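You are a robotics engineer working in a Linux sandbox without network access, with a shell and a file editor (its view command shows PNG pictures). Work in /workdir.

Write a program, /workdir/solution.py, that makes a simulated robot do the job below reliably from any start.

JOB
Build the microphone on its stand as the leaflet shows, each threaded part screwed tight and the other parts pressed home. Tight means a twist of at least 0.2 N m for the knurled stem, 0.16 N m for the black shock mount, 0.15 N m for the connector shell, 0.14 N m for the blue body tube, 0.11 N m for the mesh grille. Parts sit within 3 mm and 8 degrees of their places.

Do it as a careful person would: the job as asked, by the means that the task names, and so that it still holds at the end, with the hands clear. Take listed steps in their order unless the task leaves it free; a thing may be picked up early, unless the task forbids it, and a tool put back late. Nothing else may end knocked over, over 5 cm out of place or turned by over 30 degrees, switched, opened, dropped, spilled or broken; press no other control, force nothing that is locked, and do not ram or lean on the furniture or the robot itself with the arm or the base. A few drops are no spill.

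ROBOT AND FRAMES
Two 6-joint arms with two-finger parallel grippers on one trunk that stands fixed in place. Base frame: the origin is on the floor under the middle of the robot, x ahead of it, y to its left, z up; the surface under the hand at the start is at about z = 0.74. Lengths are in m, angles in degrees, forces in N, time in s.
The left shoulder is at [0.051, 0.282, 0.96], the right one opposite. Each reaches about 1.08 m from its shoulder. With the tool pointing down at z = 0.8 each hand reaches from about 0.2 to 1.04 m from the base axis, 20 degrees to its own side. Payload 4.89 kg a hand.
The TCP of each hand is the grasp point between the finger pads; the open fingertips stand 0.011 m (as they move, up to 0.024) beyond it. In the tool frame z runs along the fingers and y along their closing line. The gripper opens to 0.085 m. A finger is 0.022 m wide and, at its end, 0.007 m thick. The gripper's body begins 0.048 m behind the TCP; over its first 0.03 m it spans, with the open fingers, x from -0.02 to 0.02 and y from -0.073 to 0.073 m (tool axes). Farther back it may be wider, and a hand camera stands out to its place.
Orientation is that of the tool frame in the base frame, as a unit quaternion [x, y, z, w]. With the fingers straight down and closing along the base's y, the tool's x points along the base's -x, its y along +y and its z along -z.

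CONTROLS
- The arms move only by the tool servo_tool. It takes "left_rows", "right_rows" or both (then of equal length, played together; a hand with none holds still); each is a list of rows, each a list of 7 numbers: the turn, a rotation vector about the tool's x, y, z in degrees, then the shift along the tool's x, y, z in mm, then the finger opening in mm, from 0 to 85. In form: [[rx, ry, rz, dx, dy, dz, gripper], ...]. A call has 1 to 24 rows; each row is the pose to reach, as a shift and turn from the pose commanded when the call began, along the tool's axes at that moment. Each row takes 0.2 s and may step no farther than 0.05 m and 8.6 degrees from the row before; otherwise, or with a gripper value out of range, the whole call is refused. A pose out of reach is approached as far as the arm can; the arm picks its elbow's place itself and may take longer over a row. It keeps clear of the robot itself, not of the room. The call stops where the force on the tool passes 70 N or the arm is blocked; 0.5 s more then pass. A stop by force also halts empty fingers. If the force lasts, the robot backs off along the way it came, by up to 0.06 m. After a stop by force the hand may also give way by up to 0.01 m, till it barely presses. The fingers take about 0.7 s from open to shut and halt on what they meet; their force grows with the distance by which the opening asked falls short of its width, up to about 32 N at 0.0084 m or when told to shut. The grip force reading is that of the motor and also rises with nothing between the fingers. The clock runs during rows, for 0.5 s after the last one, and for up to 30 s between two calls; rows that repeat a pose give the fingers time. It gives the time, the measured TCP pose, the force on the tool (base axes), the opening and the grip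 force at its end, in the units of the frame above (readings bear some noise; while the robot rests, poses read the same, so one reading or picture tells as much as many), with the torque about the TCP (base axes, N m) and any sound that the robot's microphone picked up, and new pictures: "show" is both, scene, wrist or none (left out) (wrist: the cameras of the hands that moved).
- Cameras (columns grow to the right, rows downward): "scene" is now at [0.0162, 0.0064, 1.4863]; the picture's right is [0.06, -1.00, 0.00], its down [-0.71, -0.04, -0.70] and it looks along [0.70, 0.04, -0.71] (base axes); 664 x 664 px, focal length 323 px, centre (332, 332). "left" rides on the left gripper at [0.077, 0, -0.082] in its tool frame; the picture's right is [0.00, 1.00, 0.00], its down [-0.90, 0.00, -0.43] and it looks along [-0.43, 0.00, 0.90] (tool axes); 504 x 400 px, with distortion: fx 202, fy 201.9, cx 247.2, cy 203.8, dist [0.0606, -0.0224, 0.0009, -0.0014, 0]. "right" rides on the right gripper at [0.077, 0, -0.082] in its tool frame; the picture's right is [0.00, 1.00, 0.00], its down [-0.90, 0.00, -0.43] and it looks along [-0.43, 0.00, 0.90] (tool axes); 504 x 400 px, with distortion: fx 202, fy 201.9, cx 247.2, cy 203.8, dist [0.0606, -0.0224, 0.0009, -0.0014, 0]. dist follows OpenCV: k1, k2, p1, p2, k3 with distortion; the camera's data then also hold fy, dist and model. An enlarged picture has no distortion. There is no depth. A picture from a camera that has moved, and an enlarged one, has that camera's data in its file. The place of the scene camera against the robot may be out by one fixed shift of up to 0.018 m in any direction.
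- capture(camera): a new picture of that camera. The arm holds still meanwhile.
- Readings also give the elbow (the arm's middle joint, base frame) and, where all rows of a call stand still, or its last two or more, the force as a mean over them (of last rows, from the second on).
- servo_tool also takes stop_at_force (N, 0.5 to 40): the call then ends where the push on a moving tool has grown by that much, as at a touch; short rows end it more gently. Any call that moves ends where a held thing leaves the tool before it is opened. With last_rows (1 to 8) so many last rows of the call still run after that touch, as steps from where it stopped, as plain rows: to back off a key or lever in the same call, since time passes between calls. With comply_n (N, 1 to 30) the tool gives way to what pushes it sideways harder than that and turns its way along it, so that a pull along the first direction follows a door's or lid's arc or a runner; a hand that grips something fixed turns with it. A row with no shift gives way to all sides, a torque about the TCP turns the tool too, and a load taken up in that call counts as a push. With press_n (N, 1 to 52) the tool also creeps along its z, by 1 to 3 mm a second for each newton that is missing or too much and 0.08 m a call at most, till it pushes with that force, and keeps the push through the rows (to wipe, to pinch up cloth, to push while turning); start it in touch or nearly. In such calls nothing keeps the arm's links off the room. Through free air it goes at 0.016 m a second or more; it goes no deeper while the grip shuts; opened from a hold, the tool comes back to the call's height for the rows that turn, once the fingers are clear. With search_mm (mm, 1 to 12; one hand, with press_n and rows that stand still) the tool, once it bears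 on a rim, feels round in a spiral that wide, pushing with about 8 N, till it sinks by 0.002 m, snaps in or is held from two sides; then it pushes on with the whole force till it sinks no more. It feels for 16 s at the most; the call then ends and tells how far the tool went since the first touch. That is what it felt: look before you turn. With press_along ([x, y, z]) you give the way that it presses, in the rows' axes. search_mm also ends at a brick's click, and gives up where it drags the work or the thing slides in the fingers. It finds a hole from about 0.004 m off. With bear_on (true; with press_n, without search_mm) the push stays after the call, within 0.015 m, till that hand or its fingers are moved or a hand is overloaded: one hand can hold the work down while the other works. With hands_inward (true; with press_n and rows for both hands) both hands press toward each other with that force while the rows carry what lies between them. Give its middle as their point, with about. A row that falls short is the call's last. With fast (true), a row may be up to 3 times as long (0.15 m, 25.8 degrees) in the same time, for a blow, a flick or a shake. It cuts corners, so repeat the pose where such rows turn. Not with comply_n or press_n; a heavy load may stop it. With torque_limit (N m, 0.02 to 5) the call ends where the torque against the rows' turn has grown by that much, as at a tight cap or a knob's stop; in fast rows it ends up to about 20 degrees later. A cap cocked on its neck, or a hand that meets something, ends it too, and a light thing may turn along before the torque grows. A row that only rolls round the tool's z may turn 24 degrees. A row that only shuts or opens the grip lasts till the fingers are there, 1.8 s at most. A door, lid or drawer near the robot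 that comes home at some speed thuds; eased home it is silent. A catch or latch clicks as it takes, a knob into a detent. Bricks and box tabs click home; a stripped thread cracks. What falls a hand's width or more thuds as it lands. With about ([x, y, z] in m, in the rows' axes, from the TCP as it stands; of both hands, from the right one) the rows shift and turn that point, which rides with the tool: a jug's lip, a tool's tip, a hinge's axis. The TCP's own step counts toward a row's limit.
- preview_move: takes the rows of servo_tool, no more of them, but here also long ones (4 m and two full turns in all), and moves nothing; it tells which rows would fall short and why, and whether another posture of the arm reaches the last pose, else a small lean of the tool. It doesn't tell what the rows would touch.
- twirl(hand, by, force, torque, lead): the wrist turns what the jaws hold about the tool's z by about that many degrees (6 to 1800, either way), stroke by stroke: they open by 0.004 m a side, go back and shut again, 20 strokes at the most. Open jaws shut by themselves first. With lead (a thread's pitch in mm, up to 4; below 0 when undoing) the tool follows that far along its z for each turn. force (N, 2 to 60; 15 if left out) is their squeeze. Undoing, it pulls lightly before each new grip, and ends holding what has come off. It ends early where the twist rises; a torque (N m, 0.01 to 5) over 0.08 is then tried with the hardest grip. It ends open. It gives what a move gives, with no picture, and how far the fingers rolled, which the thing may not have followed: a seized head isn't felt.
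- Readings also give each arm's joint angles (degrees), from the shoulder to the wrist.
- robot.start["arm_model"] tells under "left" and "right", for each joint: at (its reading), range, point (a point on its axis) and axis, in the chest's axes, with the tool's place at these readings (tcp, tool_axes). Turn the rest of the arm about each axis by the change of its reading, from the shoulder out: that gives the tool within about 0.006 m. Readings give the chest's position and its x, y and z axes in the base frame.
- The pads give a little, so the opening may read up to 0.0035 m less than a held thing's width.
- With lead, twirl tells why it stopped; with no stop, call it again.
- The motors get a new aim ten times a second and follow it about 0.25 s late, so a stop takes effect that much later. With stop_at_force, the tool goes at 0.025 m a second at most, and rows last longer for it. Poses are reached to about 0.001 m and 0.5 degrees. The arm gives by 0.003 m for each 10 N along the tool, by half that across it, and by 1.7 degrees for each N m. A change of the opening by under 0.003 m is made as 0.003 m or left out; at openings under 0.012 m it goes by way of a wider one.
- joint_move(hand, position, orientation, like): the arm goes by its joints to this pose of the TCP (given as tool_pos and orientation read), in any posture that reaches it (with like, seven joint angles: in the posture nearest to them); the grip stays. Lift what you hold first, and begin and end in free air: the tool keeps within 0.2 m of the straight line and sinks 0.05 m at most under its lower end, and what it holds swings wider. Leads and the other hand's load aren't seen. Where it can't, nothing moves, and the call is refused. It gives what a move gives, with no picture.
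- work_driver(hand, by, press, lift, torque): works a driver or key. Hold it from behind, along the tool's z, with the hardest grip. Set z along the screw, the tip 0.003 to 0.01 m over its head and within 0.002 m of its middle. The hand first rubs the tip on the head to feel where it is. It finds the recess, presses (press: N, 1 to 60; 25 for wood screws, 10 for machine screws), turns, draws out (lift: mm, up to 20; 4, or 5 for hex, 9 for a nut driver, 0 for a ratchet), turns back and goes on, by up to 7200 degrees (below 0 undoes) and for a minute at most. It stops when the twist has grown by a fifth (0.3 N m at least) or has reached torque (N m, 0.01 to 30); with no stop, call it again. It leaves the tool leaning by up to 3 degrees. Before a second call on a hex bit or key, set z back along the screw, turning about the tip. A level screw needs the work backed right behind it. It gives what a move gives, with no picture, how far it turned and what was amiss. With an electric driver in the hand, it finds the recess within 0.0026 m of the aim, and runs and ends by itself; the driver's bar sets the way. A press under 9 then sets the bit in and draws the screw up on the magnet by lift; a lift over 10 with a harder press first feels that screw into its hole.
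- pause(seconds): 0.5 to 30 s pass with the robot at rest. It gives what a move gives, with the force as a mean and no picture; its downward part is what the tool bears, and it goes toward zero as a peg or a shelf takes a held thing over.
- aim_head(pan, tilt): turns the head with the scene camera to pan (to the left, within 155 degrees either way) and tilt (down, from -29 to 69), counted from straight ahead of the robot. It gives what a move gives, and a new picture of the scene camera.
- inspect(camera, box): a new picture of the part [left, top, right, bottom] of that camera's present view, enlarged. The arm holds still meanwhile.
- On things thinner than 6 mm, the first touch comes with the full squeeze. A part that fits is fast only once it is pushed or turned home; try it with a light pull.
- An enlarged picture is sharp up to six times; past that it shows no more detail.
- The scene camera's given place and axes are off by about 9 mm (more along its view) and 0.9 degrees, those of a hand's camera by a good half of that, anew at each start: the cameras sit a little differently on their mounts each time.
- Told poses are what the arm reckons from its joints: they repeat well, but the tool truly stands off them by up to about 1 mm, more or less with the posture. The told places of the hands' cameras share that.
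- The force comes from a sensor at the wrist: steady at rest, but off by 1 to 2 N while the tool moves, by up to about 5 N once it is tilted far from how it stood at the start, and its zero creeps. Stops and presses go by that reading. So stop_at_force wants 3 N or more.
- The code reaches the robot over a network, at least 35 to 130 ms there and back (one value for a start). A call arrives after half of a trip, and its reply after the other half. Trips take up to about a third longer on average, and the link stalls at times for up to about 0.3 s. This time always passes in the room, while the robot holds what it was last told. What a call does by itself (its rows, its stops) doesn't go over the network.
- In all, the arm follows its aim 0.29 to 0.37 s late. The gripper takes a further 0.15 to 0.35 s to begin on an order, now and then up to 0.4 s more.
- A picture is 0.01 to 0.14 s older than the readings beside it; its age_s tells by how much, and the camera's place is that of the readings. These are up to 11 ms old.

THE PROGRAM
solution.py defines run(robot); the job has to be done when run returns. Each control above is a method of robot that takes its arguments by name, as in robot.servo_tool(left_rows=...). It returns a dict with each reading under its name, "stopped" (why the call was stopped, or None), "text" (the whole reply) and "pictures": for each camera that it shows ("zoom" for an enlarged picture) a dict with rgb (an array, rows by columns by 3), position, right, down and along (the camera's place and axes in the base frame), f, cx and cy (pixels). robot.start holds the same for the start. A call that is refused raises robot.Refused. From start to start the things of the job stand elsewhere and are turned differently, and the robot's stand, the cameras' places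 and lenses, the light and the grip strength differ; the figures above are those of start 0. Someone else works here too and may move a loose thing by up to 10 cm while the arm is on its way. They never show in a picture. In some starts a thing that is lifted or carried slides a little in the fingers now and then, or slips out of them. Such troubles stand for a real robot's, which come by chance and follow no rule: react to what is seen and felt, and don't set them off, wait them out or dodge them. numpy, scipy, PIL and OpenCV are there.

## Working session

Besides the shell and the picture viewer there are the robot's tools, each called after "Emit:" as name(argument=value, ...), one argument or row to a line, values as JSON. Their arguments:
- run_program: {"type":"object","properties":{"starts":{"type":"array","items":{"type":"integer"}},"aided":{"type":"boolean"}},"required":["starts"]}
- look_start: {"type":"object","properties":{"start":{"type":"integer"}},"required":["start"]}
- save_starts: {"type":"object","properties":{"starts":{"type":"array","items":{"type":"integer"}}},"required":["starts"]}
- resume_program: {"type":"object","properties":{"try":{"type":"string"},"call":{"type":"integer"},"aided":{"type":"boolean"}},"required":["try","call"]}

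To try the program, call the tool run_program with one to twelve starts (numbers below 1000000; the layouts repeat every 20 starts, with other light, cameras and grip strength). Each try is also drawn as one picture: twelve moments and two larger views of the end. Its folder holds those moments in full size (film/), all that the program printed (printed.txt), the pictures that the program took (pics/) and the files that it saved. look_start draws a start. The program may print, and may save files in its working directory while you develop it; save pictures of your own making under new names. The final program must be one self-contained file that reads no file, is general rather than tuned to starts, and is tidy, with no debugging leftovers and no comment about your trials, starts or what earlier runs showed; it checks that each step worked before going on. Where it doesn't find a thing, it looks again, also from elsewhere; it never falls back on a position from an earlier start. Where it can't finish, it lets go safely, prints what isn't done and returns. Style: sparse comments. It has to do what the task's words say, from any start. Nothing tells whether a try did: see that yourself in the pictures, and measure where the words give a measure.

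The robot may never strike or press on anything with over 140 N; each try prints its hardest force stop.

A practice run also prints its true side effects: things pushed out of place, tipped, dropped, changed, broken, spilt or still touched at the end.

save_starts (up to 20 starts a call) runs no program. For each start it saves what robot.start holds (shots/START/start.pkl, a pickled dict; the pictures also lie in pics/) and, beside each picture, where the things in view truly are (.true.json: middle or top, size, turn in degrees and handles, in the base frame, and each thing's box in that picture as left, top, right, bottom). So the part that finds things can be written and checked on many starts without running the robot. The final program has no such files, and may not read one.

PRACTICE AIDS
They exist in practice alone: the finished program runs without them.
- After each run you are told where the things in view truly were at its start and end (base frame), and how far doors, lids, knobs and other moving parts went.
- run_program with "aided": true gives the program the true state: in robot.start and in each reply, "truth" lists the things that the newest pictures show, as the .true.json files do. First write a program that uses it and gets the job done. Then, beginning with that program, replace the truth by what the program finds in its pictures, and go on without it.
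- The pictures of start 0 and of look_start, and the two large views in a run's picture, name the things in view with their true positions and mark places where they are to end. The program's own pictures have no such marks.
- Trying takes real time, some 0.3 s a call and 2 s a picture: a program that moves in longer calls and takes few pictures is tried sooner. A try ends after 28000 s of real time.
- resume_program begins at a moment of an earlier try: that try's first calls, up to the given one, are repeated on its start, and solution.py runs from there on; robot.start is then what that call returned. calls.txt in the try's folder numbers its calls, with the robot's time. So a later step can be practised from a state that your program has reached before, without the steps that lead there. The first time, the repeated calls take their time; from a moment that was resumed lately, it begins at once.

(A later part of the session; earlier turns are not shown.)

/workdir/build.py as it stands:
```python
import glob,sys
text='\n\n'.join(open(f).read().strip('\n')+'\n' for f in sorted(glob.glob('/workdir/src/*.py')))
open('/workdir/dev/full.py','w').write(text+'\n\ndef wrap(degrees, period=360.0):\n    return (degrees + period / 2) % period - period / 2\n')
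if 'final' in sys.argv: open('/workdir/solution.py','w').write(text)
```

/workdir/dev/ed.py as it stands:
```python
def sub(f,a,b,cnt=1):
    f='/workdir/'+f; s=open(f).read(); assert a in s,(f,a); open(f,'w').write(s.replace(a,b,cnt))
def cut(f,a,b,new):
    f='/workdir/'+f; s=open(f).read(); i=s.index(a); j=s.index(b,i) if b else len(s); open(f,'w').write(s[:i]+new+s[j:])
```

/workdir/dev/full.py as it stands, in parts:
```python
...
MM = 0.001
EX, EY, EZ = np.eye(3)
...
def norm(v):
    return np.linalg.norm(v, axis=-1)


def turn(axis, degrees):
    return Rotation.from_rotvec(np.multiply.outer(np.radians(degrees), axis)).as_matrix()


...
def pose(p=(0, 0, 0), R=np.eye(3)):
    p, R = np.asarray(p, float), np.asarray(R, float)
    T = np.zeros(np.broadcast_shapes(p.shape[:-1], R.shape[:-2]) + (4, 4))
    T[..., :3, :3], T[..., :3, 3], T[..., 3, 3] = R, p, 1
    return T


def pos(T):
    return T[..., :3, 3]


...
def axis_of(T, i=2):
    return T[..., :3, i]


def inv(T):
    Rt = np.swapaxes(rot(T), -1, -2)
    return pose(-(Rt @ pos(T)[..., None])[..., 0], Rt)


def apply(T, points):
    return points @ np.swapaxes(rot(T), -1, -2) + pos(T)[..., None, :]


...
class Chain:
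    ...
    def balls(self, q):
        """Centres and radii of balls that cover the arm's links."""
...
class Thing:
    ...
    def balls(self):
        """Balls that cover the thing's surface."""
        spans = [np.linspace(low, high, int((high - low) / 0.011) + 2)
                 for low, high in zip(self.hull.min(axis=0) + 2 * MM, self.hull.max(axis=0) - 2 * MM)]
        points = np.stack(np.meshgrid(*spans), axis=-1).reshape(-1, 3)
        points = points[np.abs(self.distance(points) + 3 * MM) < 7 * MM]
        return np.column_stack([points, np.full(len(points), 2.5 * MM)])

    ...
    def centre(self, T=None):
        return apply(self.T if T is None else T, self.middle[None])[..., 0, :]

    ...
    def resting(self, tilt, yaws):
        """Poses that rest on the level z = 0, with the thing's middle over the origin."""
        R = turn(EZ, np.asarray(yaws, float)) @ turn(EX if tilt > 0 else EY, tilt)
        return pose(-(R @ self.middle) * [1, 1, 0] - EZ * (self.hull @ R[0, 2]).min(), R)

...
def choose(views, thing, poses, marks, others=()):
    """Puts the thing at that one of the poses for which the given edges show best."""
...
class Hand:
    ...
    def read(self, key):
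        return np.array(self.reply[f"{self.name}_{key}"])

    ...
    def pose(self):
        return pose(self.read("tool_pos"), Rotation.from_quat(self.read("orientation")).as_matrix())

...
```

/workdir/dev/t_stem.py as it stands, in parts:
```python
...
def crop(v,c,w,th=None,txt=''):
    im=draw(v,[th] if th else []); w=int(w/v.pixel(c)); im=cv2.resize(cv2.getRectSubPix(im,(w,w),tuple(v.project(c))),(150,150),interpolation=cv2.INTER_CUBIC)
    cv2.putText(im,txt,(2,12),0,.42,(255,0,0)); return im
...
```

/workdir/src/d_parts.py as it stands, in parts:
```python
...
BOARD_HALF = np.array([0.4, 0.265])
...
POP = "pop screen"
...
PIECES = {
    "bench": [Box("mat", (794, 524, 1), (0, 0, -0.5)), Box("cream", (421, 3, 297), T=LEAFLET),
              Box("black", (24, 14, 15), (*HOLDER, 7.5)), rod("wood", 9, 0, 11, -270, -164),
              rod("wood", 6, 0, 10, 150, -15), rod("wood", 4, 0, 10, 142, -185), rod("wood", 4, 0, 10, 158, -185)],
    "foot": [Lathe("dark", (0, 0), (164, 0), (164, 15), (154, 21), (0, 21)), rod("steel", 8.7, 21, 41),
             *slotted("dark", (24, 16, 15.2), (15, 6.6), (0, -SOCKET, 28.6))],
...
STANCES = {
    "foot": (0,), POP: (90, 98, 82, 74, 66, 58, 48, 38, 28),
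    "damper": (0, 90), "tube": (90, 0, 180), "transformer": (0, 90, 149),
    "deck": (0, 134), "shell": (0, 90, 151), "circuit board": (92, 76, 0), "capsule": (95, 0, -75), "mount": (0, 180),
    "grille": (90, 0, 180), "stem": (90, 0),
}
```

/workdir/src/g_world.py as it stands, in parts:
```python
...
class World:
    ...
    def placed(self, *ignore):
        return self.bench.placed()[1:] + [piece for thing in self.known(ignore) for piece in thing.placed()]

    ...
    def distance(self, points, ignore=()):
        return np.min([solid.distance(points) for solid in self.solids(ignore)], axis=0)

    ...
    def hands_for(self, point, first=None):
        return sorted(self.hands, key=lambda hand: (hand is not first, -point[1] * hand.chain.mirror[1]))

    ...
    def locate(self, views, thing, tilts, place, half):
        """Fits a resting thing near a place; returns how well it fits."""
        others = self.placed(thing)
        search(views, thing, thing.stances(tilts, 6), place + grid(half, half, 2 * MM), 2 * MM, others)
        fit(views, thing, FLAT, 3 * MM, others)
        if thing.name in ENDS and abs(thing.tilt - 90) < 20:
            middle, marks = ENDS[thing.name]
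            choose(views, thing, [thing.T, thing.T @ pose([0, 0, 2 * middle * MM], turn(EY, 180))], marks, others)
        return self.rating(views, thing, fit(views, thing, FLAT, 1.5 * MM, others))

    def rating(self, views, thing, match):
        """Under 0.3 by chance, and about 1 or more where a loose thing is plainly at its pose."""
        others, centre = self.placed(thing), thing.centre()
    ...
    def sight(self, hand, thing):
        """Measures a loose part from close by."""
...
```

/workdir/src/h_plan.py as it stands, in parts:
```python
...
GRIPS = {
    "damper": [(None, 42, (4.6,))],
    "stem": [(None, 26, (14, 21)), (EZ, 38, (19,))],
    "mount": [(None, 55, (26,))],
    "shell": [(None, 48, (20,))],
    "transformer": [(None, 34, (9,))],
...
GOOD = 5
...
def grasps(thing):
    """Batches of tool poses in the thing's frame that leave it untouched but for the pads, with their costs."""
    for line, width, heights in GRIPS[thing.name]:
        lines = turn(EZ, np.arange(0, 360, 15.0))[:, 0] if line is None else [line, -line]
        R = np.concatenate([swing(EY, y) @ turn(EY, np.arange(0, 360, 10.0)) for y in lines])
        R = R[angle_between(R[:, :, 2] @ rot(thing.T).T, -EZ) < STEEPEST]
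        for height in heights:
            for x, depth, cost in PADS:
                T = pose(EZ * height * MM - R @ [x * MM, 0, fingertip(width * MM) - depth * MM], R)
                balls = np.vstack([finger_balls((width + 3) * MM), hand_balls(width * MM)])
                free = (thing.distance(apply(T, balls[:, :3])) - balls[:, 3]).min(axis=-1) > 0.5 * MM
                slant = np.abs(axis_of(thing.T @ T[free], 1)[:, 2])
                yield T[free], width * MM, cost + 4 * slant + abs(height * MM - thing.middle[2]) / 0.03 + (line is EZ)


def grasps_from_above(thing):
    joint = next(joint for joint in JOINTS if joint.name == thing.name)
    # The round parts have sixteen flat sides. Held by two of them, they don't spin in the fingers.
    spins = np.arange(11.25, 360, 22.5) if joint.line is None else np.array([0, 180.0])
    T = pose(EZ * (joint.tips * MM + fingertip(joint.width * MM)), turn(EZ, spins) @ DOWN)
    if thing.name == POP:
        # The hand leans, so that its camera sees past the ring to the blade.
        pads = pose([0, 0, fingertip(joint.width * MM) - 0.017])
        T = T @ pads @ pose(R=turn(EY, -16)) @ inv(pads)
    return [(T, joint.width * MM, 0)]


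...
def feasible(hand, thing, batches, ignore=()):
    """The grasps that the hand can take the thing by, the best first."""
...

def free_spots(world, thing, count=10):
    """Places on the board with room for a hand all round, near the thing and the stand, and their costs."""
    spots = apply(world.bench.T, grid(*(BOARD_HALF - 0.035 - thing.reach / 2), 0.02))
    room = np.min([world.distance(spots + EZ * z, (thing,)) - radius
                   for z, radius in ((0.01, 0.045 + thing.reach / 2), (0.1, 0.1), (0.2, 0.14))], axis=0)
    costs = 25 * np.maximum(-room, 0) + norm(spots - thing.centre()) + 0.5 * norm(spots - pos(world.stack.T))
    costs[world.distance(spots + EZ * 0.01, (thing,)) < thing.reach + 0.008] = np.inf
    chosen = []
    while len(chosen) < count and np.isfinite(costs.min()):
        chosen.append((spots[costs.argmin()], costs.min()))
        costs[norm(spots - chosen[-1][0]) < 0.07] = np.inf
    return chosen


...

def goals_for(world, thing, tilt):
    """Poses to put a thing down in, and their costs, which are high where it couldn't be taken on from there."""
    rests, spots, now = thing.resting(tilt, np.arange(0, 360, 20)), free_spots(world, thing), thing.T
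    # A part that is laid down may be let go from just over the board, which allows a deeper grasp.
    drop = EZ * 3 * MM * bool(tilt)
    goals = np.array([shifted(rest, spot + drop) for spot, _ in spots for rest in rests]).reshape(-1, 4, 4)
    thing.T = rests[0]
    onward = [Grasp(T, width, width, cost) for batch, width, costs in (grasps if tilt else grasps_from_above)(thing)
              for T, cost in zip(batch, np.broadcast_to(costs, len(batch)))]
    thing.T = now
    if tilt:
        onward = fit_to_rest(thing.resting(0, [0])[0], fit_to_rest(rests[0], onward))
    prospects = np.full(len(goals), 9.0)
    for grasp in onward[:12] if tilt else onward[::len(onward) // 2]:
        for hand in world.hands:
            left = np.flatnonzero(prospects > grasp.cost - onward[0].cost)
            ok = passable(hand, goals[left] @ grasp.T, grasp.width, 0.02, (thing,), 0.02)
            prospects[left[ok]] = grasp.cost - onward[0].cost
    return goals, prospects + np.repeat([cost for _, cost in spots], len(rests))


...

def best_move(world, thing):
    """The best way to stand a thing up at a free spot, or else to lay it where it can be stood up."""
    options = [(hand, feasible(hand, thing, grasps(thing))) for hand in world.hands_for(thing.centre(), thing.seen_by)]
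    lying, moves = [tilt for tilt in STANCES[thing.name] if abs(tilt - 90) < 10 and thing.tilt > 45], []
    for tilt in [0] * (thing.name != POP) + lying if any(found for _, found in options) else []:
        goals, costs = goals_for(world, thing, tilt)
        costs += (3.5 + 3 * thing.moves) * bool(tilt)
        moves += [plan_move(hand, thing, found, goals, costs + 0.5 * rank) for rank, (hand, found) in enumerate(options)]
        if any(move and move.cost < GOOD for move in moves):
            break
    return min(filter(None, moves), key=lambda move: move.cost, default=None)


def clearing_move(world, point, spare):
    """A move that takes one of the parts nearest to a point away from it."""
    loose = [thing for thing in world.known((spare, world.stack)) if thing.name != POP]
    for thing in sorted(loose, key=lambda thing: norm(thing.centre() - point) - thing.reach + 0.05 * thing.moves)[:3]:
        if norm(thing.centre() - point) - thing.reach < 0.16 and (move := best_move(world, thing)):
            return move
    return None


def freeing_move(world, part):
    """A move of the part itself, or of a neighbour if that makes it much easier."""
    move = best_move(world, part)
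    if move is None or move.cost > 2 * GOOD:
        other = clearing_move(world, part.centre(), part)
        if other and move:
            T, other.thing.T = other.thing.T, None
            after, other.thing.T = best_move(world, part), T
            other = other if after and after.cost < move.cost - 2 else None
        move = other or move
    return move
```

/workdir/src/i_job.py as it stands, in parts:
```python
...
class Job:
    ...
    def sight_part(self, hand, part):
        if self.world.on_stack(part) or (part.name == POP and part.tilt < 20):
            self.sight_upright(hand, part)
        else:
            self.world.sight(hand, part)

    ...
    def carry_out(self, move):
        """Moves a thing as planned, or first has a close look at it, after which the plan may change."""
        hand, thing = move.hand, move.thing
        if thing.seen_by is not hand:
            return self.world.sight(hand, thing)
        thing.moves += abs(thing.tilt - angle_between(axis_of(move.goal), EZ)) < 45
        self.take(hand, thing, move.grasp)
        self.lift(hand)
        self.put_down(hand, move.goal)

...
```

Emit:
run_program(
  starts=[421,424,426,427,433,436],
  aided=true,
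)

```text
start 421: the program ran to its end; ended at 919 s after 248 calls; force stops 0; side effects: none; picture: runs/067_start421/film.png
truly, at the start (base frame, m): heavy round stand foot middle [0.514, 0.001, 0.772], turned -91.0 degrees; red rubber damper middle [0.383, 0.159, 0.757], turned 59.0 degrees; knurled stem middle [0.393, 0.068, 0.765], turned 131.0 degrees; black shock mount middle [0.514, 0.351, 0.767], turned 179.0 degrees; connector shell middle [0.501, 0.183, 0.774], turned 55.0 degrees; copper output transformer middle [0.633, 0.281, 0.764], turned 23.0 degrees; green circuit board middle [0.374, -0.352, 0.757], turned -49.0 degrees; blue body tube middle [0.584, -0.376, 0.776], turned -126.0 degrees; cream capsule deck middle [0.526, -0.126, 0.766], turned 107.0 degrees; gold microphone capsule middle [0.511, -0.278, 0.758], turned 51.0 degrees; mesh grille middle [0.492, -0.35, 0.777], turned -40.0 degrees; pop screen middle [0.427, -0.313, 0.878], turned -92.0 degrees; microphone leaflet middle [0.787, -0.022, 0.885], turned -92.0 degrees; microphone work board middle [0.625, -0.018, 0.754], turned -92.0 degrees
truly, at the end (base frame, m): heavy round stand foot middle [0.514, 0.001, 0.772], turned -91.0 degrees; red rubber damper middle [0.383, 0.159, 0.757], turned 59.0 degrees; knurled stem middle [0.391, 0.066, 0.765], turned -140.0 degrees; black shock mount middle [0.514, 0.351, 0.767], turned 179.0 degrees; connector shell middle [0.501, 0.183, 0.774], turned 55.0 degrees; copper output transformer middle [0.633, 0.281, 0.764], turned 23.0 degrees; green circuit board middle [0.373, -0.352, 0.757], turned -49.0 degrees; blue body tube middle [0.581, -0.374, 0.776], turned 153.0 degrees; cream capsule deck middle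 [0.526, -0.126, 0.766], turned 107.0 degrees; gold microphone capsule middle [0.511, -0.278, 0.758], turned 51.0 degrees; mesh grille middle [0.489, -0.352, 0.777], turned -127.0 degrees; pop screen middle [0.452, 0.002, 0.898], turned -91.0 degrees
pop screen: the pop screen slipped out of the fingers
pop screen: the pop screen is not where it was
pop screen: the pop screen is not where it was
left: [] 248 calls

start 424: the program ran to its end; ended at 399 s after 180 calls; force stops 0; side effects: none; picture: runs/067_start424/film.png
truly, at the start (base frame, m): heavy round stand foot middle [0.782, -0.023, 0.772], turned -89.0 degrees; red rubber damper middle [0.831, 0.134, 0.757], turned -150.0 degrees; knurled stem middle [0.835, 0.313, 0.765], turned 15.0 degrees; black shock mount middle [0.691, 0.321, 0.767], turned 73.0 degrees; connector shell middle [0.603, 0.158, 0.774], turned -5.0 degrees; copper output transformer middle [0.742, 0.216, 0.764], turned -151.0 degrees; green circuit board middle [0.606, -0.345, 0.757], turned -116.0 degrees; blue body tube middle [0.902, -0.309, 0.776], turned -51.0 degrees; cream capsule deck middle [0.611, -0.153, 0.766], turned 7.0 degrees; gold microphone capsule middle [0.8, -0.19, 0.758], turned 178.0 degrees; mesh grille middle [0.79, -0.299, 0.777], turned 168.0 degrees; pop screen middle [0.67, -0.324, 0.878], turned -89.0 degrees
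truly, at the end (base frame, m): heavy round stand foot middle [0.782, -0.023, 0.772], turned -90.0 degrees; red rubber damper middle [0.831, 0.134, 0.757], turned -150.0 degrees; knurled stem middle [0.835, 0.316, 0.765], turned 104.0 degrees; black shock mount middle [0.691, 0.321, 0.767], turned 73.0 degrees; connector shell middle [0.603, 0.158, 0.774], turned -5.0 degrees; copper output transformer middle [0.742, 0.216, 0.764], turned -151.0 degrees; green circuit board middle [0.606, -0.345, 0.757], turned -116.0 degrees; blue body tube middle [0.9, -0.311, 0.776], turned -139.0 degrees; cream capsule deck middle [0.611, -0.153, 0.766], turned 7.0 degrees; gold microphone capsule middle [0.8, -0.19, 0.758], turned 178.0 degrees; mesh grille middle [0.791, -0.296, 0.777], turned 82.0 degrees; pop screen middle [0.72, -0.023, 0.898], turned -89.0 degrees
pop screen: the pop screen slipped out of the fingers
left: [] 180 calls

start 426: the program ran to its end; ended at 1627 s after 352 calls; force stops 0; side effects: studio mic screen is still touched; picture: runs/067_start426/film.png
truly, at the start (base frame, m): heavy round stand foot middle [0.535, -0.11, 0.772], turned -91.0 degrees; red rubber damper middle [0.355, -0.042, 0.757], turned -47.0 degrees; knurled stem middle [0.406, -0.153, 0.765], turned -15.0 degrees; black shock mount middle [0.556, 0.249, 0.767], turned -153.0 degrees; connector shell middle [0.56, 0.101, 0.774], turned 109.0 degrees; copper output transformer middle [0.652, 0.168, 0.764], turned 79.0 degrees; green circuit board middle [0.646, -0.273, 0.757], turned 80.0 degrees; blue body tube middle [0.363, -0.364, 0.776], turned -20.0 degrees; cream capsule deck middle [0.503, -0.446, 0.766], turned 56.0 degrees; gold microphone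 capsule middle [0.562, -0.318, 0.758], turned 17.0 degrees; mesh grille middle [0.459, -0.293, 0.777], turned 62.0 degrees; pop screen middle [0.415, -0.408, 0.878], turned -91.0 degrees; microphone leaflet middle [0.772, -0.115, 0.885], turned -91.0 degrees; microphone work board middle [0.61, -0.112, 0.754], turned -91.0 degrees
truly, at the end (base frame, m): heavy round stand foot middle [0.535, -0.11, 0.772], turned -91.0 degrees; red rubber damper middle [0.392, -0.048, 0.757], turned -47.0 degrees; knurled stem middle [0.409, -0.152, 0.765], turned 32.0 degrees; black shock mount middle [0.557, 0.249, 0.767], turned -153.0 degrees; connector shell middle [0.56, 0.101, 0.774], turned 109.0 degrees; copper output transformer middle [0.652, 0.168, 0.764], turned 79.0 degrees; green circuit board middle [0.647, -0.273, 0.757], turned 81.0 degrees; blue body tube middle [0.365, -0.359, 0.776], turned 69.0 degrees; cream capsule deck middle [0.503, -0.446, 0.766], turned 56.0 degrees; gold microphone capsule middle [0.563, -0.32, 0.758], turned 20.0 degrees; mesh grille middle [0.456, -0.291, 0.777], turned 148.0 degrees; pop screen middle [0.27, -0.108, 0.781], turned -90.0 degrees; microphone work board middle [0.61, -0.112, 0.754], turned -91.0 degrees; microphone leaflet middle [0.772, -0.115, 0.885], turned -91.0 degrees
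pop screen: the pop screen slipped out of the fingers
pop screen: the pop screen is not where it was
pop screen: the pop screen is not where it was
pop screen: the pop screen is not where it was
pop screen: the pop screen is not where it was
pop screen: the pop screen is not where it was
Stopped: the pop screen can't be found. Not built in: pop screen.
left: ['pop screen'] 352 calls

start 427: the program ran to its end; ended at 1020 s after 437 calls; force stops 0; side effects: none; picture: runs/067_start427/film.png
truly, at the start (base frame, m): heavy round stand foot middle [0.392, -0.123, 0.772], turned 147.0 degrees; red rubber damper middle [0.266, 0.086, 0.757], turned -14.0 degrees; knurled stem middle [0.264, 0.214, 0.765], turned 163.0 degrees; black shock mount middle [0.405, 0.147, 0.767], turned 120.0 degrees; connector shell middle [0.54, 0.23, 0.774], turned 40.0 degrees; copper output transformer middle [0.438, 0.283, 0.764], turned -21.0 degrees; green circuit board middle [0.45, -0.452, 0.757], turned 72.0 degrees; blue body tube middle [0.552, -0.28, 0.776], turned -169.0 degrees; cream capsule deck middle [0.523, -0.416, 0.766], turned 33.0 degrees; gold microphone capsule middle [0.397, -0.407, 0.758], turned -51.0 degrees; mesh grille middle [0.448, -0.3, 0.777], turned 99.0 degrees; pop screen middle [0.356, -0.378, 0.878], turned -87.0 degrees; microphone leaflet middle [0.69, -0.058, 0.885], turned -87.0 degrees; microphone work board middle [0.528, -0.068, 0.754], turned -87.0 degrees
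truly, at the end (base frame, m): heavy round stand foot middle [0.392, -0.123, 0.772], turned 147.0 degrees; red rubber damper middle [0.266, 0.086, 0.757], turned -14.0 degrees; knurled stem middle [0.263, 0.212, 0.765], turned -108.0 degrees; black shock mount middle [0.405, 0.147, 0.767], turned 120.0 degrees; connector shell middle [0.54, 0.23, 0.774], turned 40.0 degrees; copper output transformer middle [0.438, 0.283, 0.764], turned -21.0 degrees; green circuit board middle [0.45, -0.452, 0.757], turned 72.0 degrees; blue body tube middle [0.563, -0.326, 0.795], turned 119.0 degrees; cream capsule deck middle [0.523, -0.416, 0.766], turned 33.0 degrees; gold microphone capsule middle [0.397, -0.407, 0.758], turned -50.0 degrees; mesh grille middle [0.444, -0.301, 0.777], turned -174.0 degrees; pop screen middle [0.492, -0.155, 0.759], turned -33.0 degrees; microphone leaflet middle [0.69, -0.058, 0.885], turned -87.0 degrees; microphone work board middle [0.528, -0.068, 0.754], turned -87.0 degrees
pop screen: the pop screen slipped out of the fingers
pop screen: the fingers did not get hold of the pop screen
pop screen: no hand can get at the pop screen
pop screen: no hand can get at the pop screen
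pop screen: the fingers did not get hold of the pop screen
pop screen: no hand can get at the pop screen
left: ['pop screen'] 437 calls

start 433: the program ran to its end; ended at 1339 s after 288 calls; force stops 0; side effects: none; picture: runs/067_start433/film.png
truly, at the start (base frame, m): heavy round stand foot middle [0.614, 0.048, 0.772], turned -108.0 degrees; red rubber damper middle [0.499, 0.218, 0.757], turned -79.0 degrees; knurled stem middle [0.591, 0.386, 0.765], turned -140.0 degrees; black shock mount middle [0.479, 0.394, 0.767], turned -28.0 degrees; connector shell middle [0.605, 0.323, 0.774], turned 118.0 degrees; copper output transformer middle [0.683, 0.342, 0.764], turned 63.0 degrees; green circuit board middle [0.449, -0.083, 0.757], turned -118.0 degrees; blue body tube middle [0.621, -0.32, 0.776], turned -143.0 degrees; cream capsule deck middle [0.559, -0.191, 0.766], turned -102.0 degrees; gold microphone capsule middle [0.417, -0.179, 0.758], turned 96.0 degrees; mesh grille middle [0.651, -0.182, 0.777], turned -123.0 degrees; pop screen middle [0.479, -0.265, 0.878], turned -90.0 degrees; microphone leaflet middle [0.828, 0.037, 0.885], turned -90.0 degrees; microphone work board middle [0.666, 0.036, 0.754], turned -90.0 degrees
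truly, at the end (base frame, m): heavy round stand foot middle [0.614, 0.048, 0.772], turned -108.0 degrees; red rubber damper middle [0.499, 0.218, 0.757], turned -79.0 degrees; knurled stem middle [0.589, 0.388, 0.765], turned 131.0 degrees; black shock mount middle [0.479, 0.394, 0.767], turned -28.0 degrees; connector shell middle [0.605, 0.323, 0.774], turned 118.0 degrees; copper output transformer middle [0.683, 0.342, 0.764], turned 63.0 degrees; green circuit board middle [0.449, -0.083, 0.757], turned -118.0 degrees; blue body tube middle [0.618, -0.317, 0.776], turned 132.0 degrees; cream capsule deck middle [0.559, -0.191, 0.766], turned -102.0 degrees; gold microphone capsule middle [0.417, -0.179, 0.758], turned 96.0 degrees; mesh grille middle [0.648, -0.181, 0.777], turned 151.0 degrees; pop screen middle [0.484, -0.092, 0.782], turned -89.0 degrees; microphone work board middle [0.666, 0.036, 0.754], turned -90.0 degrees; microphone leaflet middle [0.828, 0.037, 0.885], turned -90.0 degrees
pop screen: the pop screen slipped out of the fingers
pop screen: the pop screen is not where it was
pop screen: the pop screen is not where it was
pop screen: the pop screen is not where it was
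pop screen: the pop screen is not where it was
pop screen: the pop screen is not where it was
Stopped: the pop screen can't be found. Not built in: pop screen.
left: ['pop screen'] 288 calls

start 436: the program ran to its end; ended at 429 s after 208 calls; force stops 0; side effects: none; picture: runs/067_start436/film.png
truly, at the start (base frame, m): heavy round stand foot middle [0.404, -0.018, 0.772], turned -2.0 degrees; red rubber damper middle [0.449, 0.131, 0.757], turned 68.0 degrees; knurled stem middle [0.575, 0.12, 0.765], turned -80.0 degrees; black shock mount middle [0.384, 0.295, 0.767], turned -90.0 degrees; connector shell middle [0.558, 0.019, 0.774], turned -114.0 degrees; copper output transformer middle [0.511, 0.32, 0.764], turned 154.0 degrees; green circuit board middle [0.397, -0.149, 0.757], turned 133.0 degrees; blue body tube middle [0.424, -0.275, 0.776], turned 102.0 degrees; cream capsule deck middle [0.316, -0.32, 0.766], turned 15.0 degrees; gold microphone capsule middle [0.344, -0.142, 0.758], turned -172.0 degrees; mesh grille middle [0.523, -0.42, 0.777], turned -22.0 degrees; pop screen middle [0.373, -0.342, 0.878], turned -92.0 degrees; microphone leaflet middle [0.735, -0.054, 0.885], turned -92.0 degrees; microphone work board middle [0.573, -0.048, 0.754], turned -92.0 degrees
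truly, at the end (base frame, m): heavy round stand foot middle [0.404, -0.018, 0.772], turned -2.0 degrees; red rubber damper middle [0.449, 0.131, 0.757], turned 68.0 degrees; knurled stem middle [0.573, 0.119, 0.765], turned -167.0 degrees; black shock mount middle [0.384, 0.295, 0.767], turned -90.0 degrees; connector shell middle [0.558, 0.019, 0.774], turned -114.0 degrees; copper output transformer middle [0.511, 0.32, 0.764], turned 154.0 degrees; green circuit board middle [0.397, -0.149, 0.757], turned 133.0 degrees; blue body tube middle [0.468, -0.282, 0.776], turned -7.0 degrees; cream capsule deck middle [0.316, -0.32, 0.766], turned 15.0 degrees; gold microphone capsule middle [0.344, -0.142, 0.758], turned -172.0 degrees; mesh grille middle [0.643, -0.389, 0.788], turned 110.0 degrees; pop screen middle [0.402, -0.08, 0.898], turned -3.0 degrees
pop screen: the pop screen slipped out of the fingers
left: [] 208 calls
```

```bash
cd /workdir/runs; for r in 067*; do echo == $r $(grep -c " hop " $r/log.txt); sed -n '/DROP/,$p' $r/log.txt | grep -v " hop \|stack \|foot " | cut -c1-140 | head -24; done; cd ../dev; python - <<'EOF'
from PIL import Image
ims=[Image.open(f'/workdir/runs/067_start{n}/film.png').crop((0,600,1280,1000)) for n in (426,427,433)]
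W=Image.new('RGB',(1280,1200)); [W.paste(im,(0,400*i)) for i,im in enumerate(ims)]; W.save('/tmp/m.png')
EOF
```

```text
== 067_start421 1
  98   231 DROP pop screen at [ 153.77 -166.73  162.83]
  99   235  . STOP the held thing left the tool [-0.6, -0.5, -0.1]
  99   235 !! in fail the pop screen slipped out of the fingers ['fail']
 107   238   find pop screen 6 0.51 err [-57.17 105.36  58.15] tilt 38/74 yaw 0.1 at [ 0.38 -0.02]
 110   274   find pop screen 6 0.55 err [-52.47 131.66  58.15] tilt 38/74 yaw 0.4 at [0.39 0.01]
 114   313   find pop screen 6 0.34 err [-8.71 64.26 58.15] tilt 38/74 yaw 0.9 at [ 0.43 -0.06]
 118   351   find pop screen 1 0.36 err [-97.9   14.31  57.55] tilt 28/74 yaw 10.4 at [ 0.34 -0.11]
 128   455   find pop screen 6 0.50 err [-51.28 -31.96  58.15] tilt 38/74 yaw -9.8 at [ 0.39 -0.15]
 128   455    pop screen err [-97.9   14.31  57.55] tilt 28/74 yaw 10.4
 128   455    tube err [ 7.51  5.19 -0.1 ] tilt 90/90
 128   455 surveyed; missing []
 136   502 !! in sight the pop screen is not where it was ['sight', 'lose']
 144   512   find pop screen 6 0.65 err [-48.71 122.61  58.15] tilt 38/74 yaw -1.7 at [ 0.39 -0.  ]
 148   551   find pop screen 1 0.31 err [-97.    64.51  57.55] tilt 28/74 yaw 10.9 at [ 0.34 -0.06]
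 148   551   find pop screen 6 0.34 err [-8.96 60.39 58.15] tilt 38/74 yaw 0.9 at [ 0.43 -0.06]
 165   725    pop screen err [-97.    64.51  57.55] tilt 28/74 yaw 10.9
 165   725    tube err [ 7.51  5.19 -0.1 ] tilt 90/90
 165   725 surveyed; missing []
 172   768 !! in sight the pop screen is not where it was ['sight', 'lose']
 181   780   find pop screen 6 0.74 err [ 26.    -4.21 -35.  ] tilt 90/74 yaw 82.0 at [ 0.47 -0.13]
 181   780    pop screen err [ 26.    -4.21 -35.  ] tilt 90/74 yaw 82.0
 181   780    tube err [ 7.51  5.19 -0.1 ] tilt 90/90
 181   780 surveyed; missing []
 202   828 sight right pop screen m[0.72 0.8 ] [0.5 1.1] err [ 0.3  -0.48  0.24] tilt 83/83 yaw 0.2
== 067_start424 1
 107   271 DROP pop screen at [ 269.69 -188.75  158.83]
 108   274  . STOP the held thing left the tool [0.2, -1.0, -0.5]
 108   274 !! in fail the pop screen slipped out of the fingers ['fail']
 116   277    tube err [ 4.59  1.68 -0.1 ] tilt 90/90
 116   277    stem err [-9.37 -4.84  0.  ] tilt 90/90
 116   277 surveyed; missing []
 138   323 upright pop screen m[0.57 0.38] err [-0.53  0.77  0.17] tilt 0/0 yaw -0.1 over seat [303.36 -20.7 ]
 148   344 took pop screen w12.0 f 30.0 marks 1119 err [ 0.07  1.78 -0.13] tilt 0/0 yaw -0.7
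 152   352   hover m[0.63] [0.24 0.39 0.  ]
 154   353    blade m[0.49]
 156   354   blade [ 2.84  0.37 -0.81] err [-0.61 -1.2  -0.65] tilt 0/0 yaw -0.1
 168   375  . servo {'press_n': 25} ['heard: snap']  z275.1 F [0.2, -2.7, 24.5] tz 0.05 j6 -74.2 w12.0
 179   394 upright pop screen m[0.8  0.79] err [ 0.25 -0.09  0.65] tilt 0/0 yaw 0.3 over seat [ 0.22 -0.22]
 180   399 end cpu 85 rss 586MB
== 067_start426 0
 114   234 DROP pop screen at [  -0.25 -212.93  187.02]
 115   241  . STOP the held thing left the tool [0.2, 0.2, 0.9]
 115   241 !! in fail the pop screen slipped out of the fingers ['fail']
 123   244   find pop screen 6 0.45 err [141.3   14.28  70.15] tilt 38/78 yaw -14.2 at [ 0.41 -0.09]
 126   280   find pop screen 6 0.34 err [ 135.83 -130.1    70.15] tilt 38/78 yaw -26.1 at [ 0.4  -0.24]
 143   453    pop screen lost
 143   453    tube err [-0.31 -6.92 -0.1 ] tilt 90/91
 143   453    grille err [ 4.51 -2.13  0.25] tilt 90/90
 143   453 surveyed; missing ['pop screen']
 168   545 !! in sight_upright the pop screen is not where it was ['sight_upright', 'lose']
 176   550   find pop screen 6 0.45 err [141.19  13.48  70.15] tilt 38/78 yaw -13.0 at [ 0.41 -0.1 ]
 179   586   find pop screen 1 0.34 err [ 66.71 -33.88  69.55] tilt 28/78 yaw 1.1 at [ 0.33 -0.14]
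 179   586   find pop screen 6 0.35 err [ 135.77 -130.26   70.15] tilt 38/78 yaw -27.1 at [ 0.4  -0.24]
 199   794    pop screen err [ 65.71 -34.88  69.55] tilt 28/78 yaw 1.1
 199   794    tube err [-0.31 -6.92 -0.1 ] tilt 90/91
 199   794    grille err [ 4.51 -2.13  0.25] tilt 90/90
 199   794 surveyed; missing []
 206   836 !! in sight the pop screen is not where it was ['sight', 'lose']
 214   844   find pop screen 6 0.43 err [142.62  24.93  70.15] tilt 38/78 yaw -8.7 at [ 0.41 -0.08]
 217   879   find pop screen 6 0.36 err [ 132.95 -134.49   70.15] tilt 38/78 yaw -26.8 at [ 0.4  -0.24]
 220   912   find pop screen 6 0.46 err [139.35   6.92  70.15] tilt 38/78 yaw -9.6 at [ 0.41 -0.1 ]
 237  1086    pop screen lost
 237  1086    tube err [-0.31 -6.92 -0.1 ] tilt 90/91
 237  1086    grille err [ 4.51 -2.13  0.25] tilt 90/90
== 067_start427 0
  89   196 DROP pop screen at [  97.06 -115.52  171.83]
  90   200  . STOP the held thing left the tool [-0.6, 0.4, -0.5]
  90   200 !! in fail the pop screen slipped out of the fingers ['fail']
  98   203   find pop screen 6 0.62 err [-12.94   5.99  15.98] tilt 98/90 yaw -6.9 at [ 0.48 -0.15]
 101   238   find pop screen 1 1.17 err [97.84  8.08 -1.  ] tilt 90/90 yaw 75.3 at [ 0.59 -0.15]
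 101   238    pop screen err [97.84  8.08 -1.  ] tilt 90/90 yaw 75.3
 101   238    grille err [5.1  1.68 0.25] tilt 90/90
 101   238 surveyed; missing []
 122   282 sight right pop screen m[0.64 0.68] [1.17 0.97] err [97.22  7.59 -1.  ] tilt 90/90 yaw 74.8
 130   303 !! in fail the fingers did not get hold of the pop screen ['fail']
 141   315    pop screen err [97.22  7.59 -1.  ] tilt 90/90 yaw 74.8
 141   315    grille err [5.1  1.68 0.25] tilt 90/90
 141   315 surveyed; missing []
 162   360 sight right pop screen m[0.73 0.71] [0.92 1.07] err [104.51  15.2   -1.  ] tilt 90/90 yaw 82.5
 169   388 sight right tube m[0.66 0.71] [1.07 1.61] err [ 0.01  0.24 -0.1 ] tilt 90/90
 169   388 shift tube right cost 2.9 lean 40->50 tilt 0 w48 to [ 0.56 -0.33]
 179   421 took tube w47.3 f 30.2 marks 770 err [-0.06 -0.03  0.  ] tilt 90/90
 184   432   hold 0.65/0.67 err [-0.49 -0.05  0.09] tilt 0/0
 198   475 sight right tube m[0.5  0.58] [0.59 0.59] err [0.06 0.4  0.4 ] tilt 0/0
 198   475 shift tube right cost 0.6 lean 0->0 tilt 0 w48 to [ 0.56 -0.33]
 206   505 took tube w48.1 f 31.8 marks 2352 err [-0.07  0.53 -0.4 ] tilt 0/0
 210   510   SLID 0.74/0.77 [-0.   0.  -0.4] 0.0 err [-0.57  0.24  0.7 ] tilt 0/0
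 224   552 sight right tube m[0.59 0.52] [0.65 0.65] err [-0.11  0.31  0.4 ] tilt 0/0
 224   552 shift tube right cost 0.6 lean 0->0 tilt 0 w48 to [ 0.56 -0.33]
== 067_start433 0
  91   204 DROP pop screen at [ 188.28 -171.03  166.2 ]
  92   207  . STOP the held thing left the tool [-0.3, -0.7, 0.5]
  92   207 !! in fail the pop screen slipped out of the fingers ['fail']
 100   212   find pop screen 6 0.83 err [ -9.32 111.86  69.15] tilt 38/80 yaw -1.6 at [0.47 0.02]
 100   212    pop screen err [ -9.32 111.86  69.15] tilt 38/80 yaw -1.6
 100   212 surveyed; missing []
 121   285 !! in sight the pop screen is not where it was ['sight', 'lose']
 130   299   find pop screen 6 0.83 err [ -9.64 109.21  69.15] tilt 38/80 yaw -1.6 at [0.47 0.02]
 130   299    pop screen err [ -9.64 109.21  69.15] tilt 38/80 yaw -1.6
 130   299 surveyed; missing []
 151   372 !! in sight the pop screen is not where it was ['sight', 'lose']
 160   386   find pop screen 6 0.57 err [ -9.55 109.43  69.15] tilt 38/80 yaw -1.6 at [0.47 0.02]
 163   421   find pop screen 1 0.44 err [-89.19 145.66  68.55] tilt 28/80 yaw -4.5 at [0.39 0.05]
 163   421   find pop screen 6 0.32 err [-50.25 -34.38  69.15] tilt 38/80 yaw -7.0 at [ 0.43 -0.13]
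 184   635    pop screen err [-89.19 145.66  68.55] tilt 28/80 yaw -4.5
 184   635 surveyed; missing []
 192   682 !! in sight the pop screen is not where it was ['sight', 'lose']
 200   692   find pop screen 6 0.62 err [ -9.82 107.26  69.15] tilt 38/80 yaw -1.5 at [0.47 0.02]
 203   728   find pop screen 1 0.32 err [-89.59 143.72  68.55] tilt 28/80 yaw -4.9 at [0.39 0.05]
 203   728   find pop screen 6 0.34 err [-50.17 -33.97  69.15] tilt 38/80 yaw -6.9 at [ 0.43 -0.13]
 224   942    pop screen err [-89.59 143.72  68.55] tilt 28/80 yaw -4.9
 224   942 surveyed; missing []
 232   990 !! in sight the pop screen is not where it was ['sight', 'lose']
 240   998   find pop screen 6 0.57 err [ -9.55 109.62  69.15] tilt 38/80 yaw -1.7 at [0.47 0.02]
== 067_start436 6
 120   268 DROP pop screen at [ 180.21 -175.79  184.95]
 121   273  . STOP the held thing left the tool [0.8, -0.7, 0.3]
 121   273 !! in fail the pop screen slipped out of the fingers ['fail']
 130   279 surveyed; missing []
 151   329 sight right pop screen m[0.72 0.73] [0.73 1.33] err [ 0.82 -0.22  0.21] tilt 90/90 yaw -0.2
 160   348 took pop screen w10.1 f 34.4 marks 408 err [0.72 0.9  0.21] tilt 90/90 yaw -0.1
 165   358   hover m[0.57] [ 0.4   0.04 -0.  ]
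 167   359   hold 0.48/0.49 err [ 0.25 -0.31  0.37] tilt 0/0 yaw -0.1
 169   361    blade m[0.6]
 171   362   blade [ 0.55  0.37 -0.33] err [-0.14 -0.93  0.37] tilt 0/0 yaw 1.1
 180   374   rim [-0.03  0.01  0.58] err [  3.05  75.56 -24.73] tilt 0/0 yaw -0.2
 193   398   hold 0.85/0.86 err [ 0.36 -1.04  0.72] tilt 0/0 yaw 1.3
 196   405  . servo {'press_n': 25} ['heard: snap']  z149.0 F [-0.3, -4.4, 23.0] tz 0.2 j6 -80.0 w10.1
 207   425 upright pop screen m[0.56 0.54] err [ 0.75 -0.25 -0.04] tilt 0/0 yaw 0.4 over seat [ 0.2  -0.91]
 208   428 end cpu 82 rss 589MB
```

View /tmp/m.png

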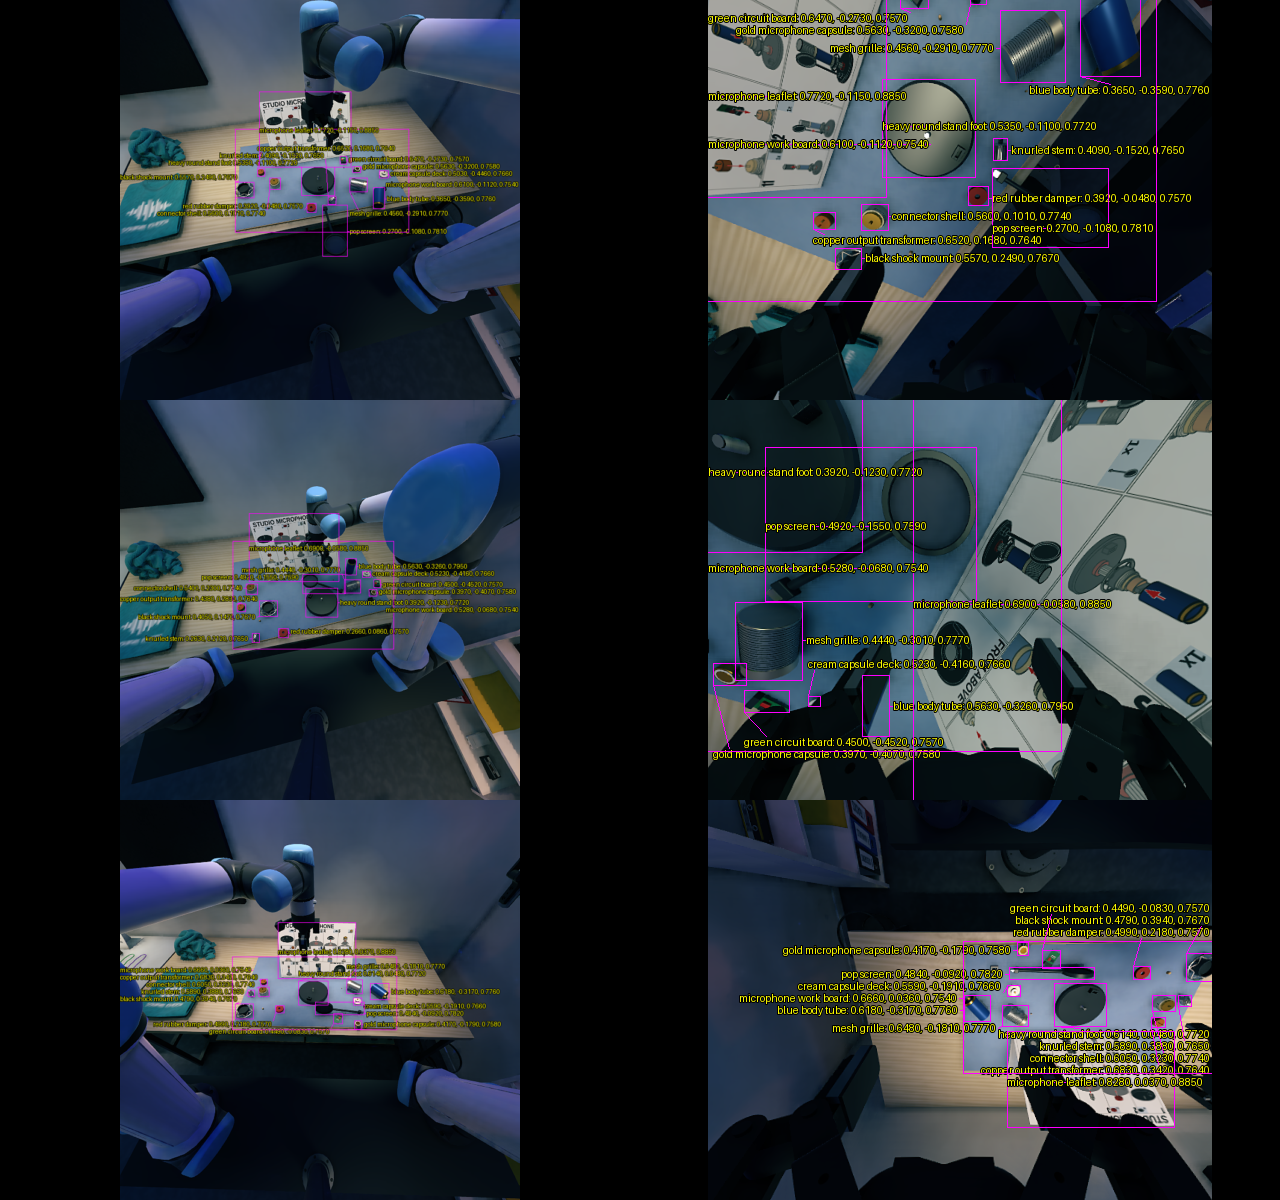

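```bash
cd /workdir; cd dev; export OMP_NUM_THREADS=1; python - <<'EOF'
from ed import *
sub('src/d_parts.py','POP: (90, 98, 82, 74, 66, 58, 48, 38, 28),','POP: (90, -79, 98, 82, 74, 66, 56, 45),')
sub('src/h_plan.py','''    for line, width, heights in GRIPS[thing.name]:
        lines =''','''    if thing.name == POP:
        yield from grasps_from_above(thing)
    for line, width, heights in GRIPS[thing.name]:
        lines =''')
sub('src/h_plan.py','return [(T, joint.width * MM, 0)]','return [(T, joint.width * MM, np.zeros(len(T)))]')
sub('src/h_plan.py','''def free_spots(world, thing, count=10):
    """Places on the board with room for a hand all round, near the thing and the stand, and their costs."""''','''def free_spots(world, thing, avoid=None, count=10):
    """Places on the board with room for a hand all round, near the thing and the stand, and their costs."""''')
sub('src/h_plan.py','''    costs[world.distance(spots + EZ * 0.01, (thing,)) < thing.reach + 0.008] = np.inf
''','''    costs[world.distance(spots + EZ * 0.01, (thing,)) < min(thing.reach, 0.05) + 0.008] = np.inf
    if avoid is not None:
        costs[norm(spots - avoid) < norm(thing.centre() - avoid) + 0.04] = np.inf
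''')
sub('src/h_plan.py','def goals_for(world, thing, tilt):','def goals_for(world, thing, tilt, avoid=None):')
sub('src/h_plan.py','''    rests, spots, now = thing.resting(tilt, np.arange(0, 360, 20)), free_spots(world, thing), thing.T''','''    rests, spots, now = thing.resting(tilt, np.arange(0, 360, 20)), free_spots(world, thing, avoid), thing.T''')
sub('src/h_plan.py','zip(batch, np.broadcast_to(costs, len(batch)))]','zip(batch, costs)]')
sub('src/h_plan.py','''    return goals, prospects + np.repeat([cost for _, cost in spots], len(rests))
''','''    points = apply(goals, thing.balls[::3, :3])
    overhangs = np.any(np.abs(apply(inv(world.bench.T), points)[..., :2]) > BOARD_HALF, axis=(1, 2))
    prospects[overhangs | (world.distance(points, (thing,)).min(axis=1) < 0.008)] = np.inf
    return goals, prospects + np.repeat([cost for _, cost in spots], len(rests))
''')
cut('src/h_plan.py','def best_move(','        costs += (3.5','''def stopovers(thing):
    """The tilts to put a part down in if it can't be stood up. One that can't lie rights itself from half way."""
    if thing.name == POP:
        return [90 if abs(axis_of(thing.T, 1)[2]) > 0.5 else -79]
    return [tilt for tilt in STANCES[thing.name] if abs(tilt - 90) < 10] or [40] if thing.tilt > 45 else []


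def best_move(world, thing, avoid=None):
    """The best way to stand a thing up at a free spot, or else to lay it where it can be stood up."""
    options = [(hand, feasible(hand, thing, grasps(thing))) for hand in world.hands_for(thing.centre(), thing.seen_by)]
    moves = []
    for tilt in [0] * (thing.name != POP) + stopovers(thing) if any(found for _, found in options) else []:
        goals, costs = goals_for(world, thing, tilt, avoid)
''')
sub('src/h_plan.py','''(move := best_move(world, thing)):
            return move
    return None
''','''(move := best_move(world, thing, point)):
            return move
    return None


def move_without(world, part, other):
    T, other.T = other.T, None
    move, other.T = best_move(world, part), T
    return move
''')
cut('src/h_plan.py','''    move = best_move(world, part)
    if move is None or''',None,'') if 0 else None
s=open('/workdir/src/h_plan.py').read(); i=s.index('    move = best_move(world, part)\n    if move is None or')
s=s[:i]+'''    move, pop = best_move(world, part), world.things[POP]
    if move and move.cost < 2 * GOOD:
        return move
    other = clearing_move(world, part.centre(), part)
    after = other and move_without(world, part, other.thing)
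    if move:
        return other if after and after.cost < move.cost - 2 else move
    if not after and pop is not part and pop.T is not None and move_without(world, part, pop):
        return best_move(world, pop, part.centre()) or other
    return other
'''
open('/workdir/src/h_plan.py','w').write(s)
sub('src/i_job.py','''            return self.world.sight(hand, thing)
        thing.moves''','''            return self.sight_part(hand, thing)
        thing.moves''')
sub('src/g_world.py','''marks, others)
        return self.rating''','''marks, others)
        if thing.name == POP and abs(axis_of(thing.T, 1)[2]) > 0.9:
            ring = pose(pos(thing.placed()[-1][1]))
            choose(views, thing, ring @ pose(R=turn(EZ, np.arange(0, 360, 3.0))) @ inv(ring) @ thing.T, PIECES["blade"], others)
        return self.rating''')
EOF
cd ..; python build.py; cat dev/ed.py; grep -n "inspect" runs/067_start433/calls.txt | sed -n 28,46p | tr '\n' ' '; ls runs/067_start433/pics | grep png | sed -n 20,50p | tr '\n' ' '; ls runs/067_start427/pics | grep png | sed -n 20,50p | tr '\n' ' '; ls runs/067_start421/pics | grep png | sed -n 20,50p | tr '\n' ' '
```

```text
def sub(f,a,b,cnt=1):
    f='/workdir/'+f; s=open(f).read(); assert a in s,(f,a); open(f,'w').write(s.replace(a,b,cnt))
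def cut(f,a,b,new):
    f='/workdir/'+f; s=open(f).read(); i=s.index(a); j=s.index(b,i) if b else len(s); open(f,'w').write(s[:i]+new+s[j:])
89:89 200.8 s inspect 95:95 212.3 s inspect 96:96 212.4 s inspect 97:97 212.5 s inspect 98:98 212.7 s inspect 99:99 212.8 s inspect 100:100 212.9 s inspect 103:103 248.2 s inspect 107:107 258.4 s inspect 110:110 262.9 s inspect 114:114 271.7 s inspect 117:117 276.1 s inspect 121:121 284.9 s inspect 125:125 298.8 s inspect 126:126 298.9 s inspect 127:127 299.0 s inspect 128:128 299.1 s inspect 129:129 299.3 s inspect 130:130 299.4 s inspect 052_zoom.png 056_zoom.png 062_zoom.png 065_zoom.png 070_zoom.png 073_zoom.png 077_zoom.png 080_zoom.png 085_zoom.png 089_zoom.png 094_zoom.png 097_zoom.png 102_zoom.png 111_zoom.png 117_scene.png 118_zoom.png 119_zoom.png 120_zoom.png 121_zoom.png 122_zoom.png 123_zoom.png 127_zoom.png 131_zoom.png 135_zoom.png 139_zoom.png 143_zoom.png 147_zoom.png 151_scene.png 152_zoom.png 153_zoom.png 154_zoom.png 052_zoom.png 056_zoom.png 062_zoom.png 066_zoom.png 071_zoom.png 073_zoom.png 077_zoom.png 082_zoom.png 085_zoom.png 090_zoom.png 094_zoom.png 098_zoom.png 108_zoom.png 114_scene.png 115_zoom.png 116_zoom.png 117_zoom.png 118_zoom.png 119_zoom.png 120_zoom.png 124_zoom.png 127_zoom.png 132_zoom.png 135_zoom.png 140_zoom.png 143_zoom.png 148_zoom.png 163_scene.png 164_zoom.png 165_zoom.png 166_zoom.png 054_zoom.png 058_zoom.png 063_zoom.png 066_zoom.png 071_zoom.png 074_zoom.png 078_zoom.png 082_zoom.png 090_zoom.png 095_zoom.png 098_zoom.png 103_zoom.png 106_zoom.png 111_zoom.png 120_zoom.png 125_scene.png 126_zoom.png 127_zoom.png 128_zoom.png 129_zoom.png 130_zoom.png 131_zoom.png 135_zoom.png 140_zoom.png 145_zoom.png 149_zoom.png 153_zoom.png 158_zoom.png 163_zoom.png 167_zoom.png 169_scene.png 
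```

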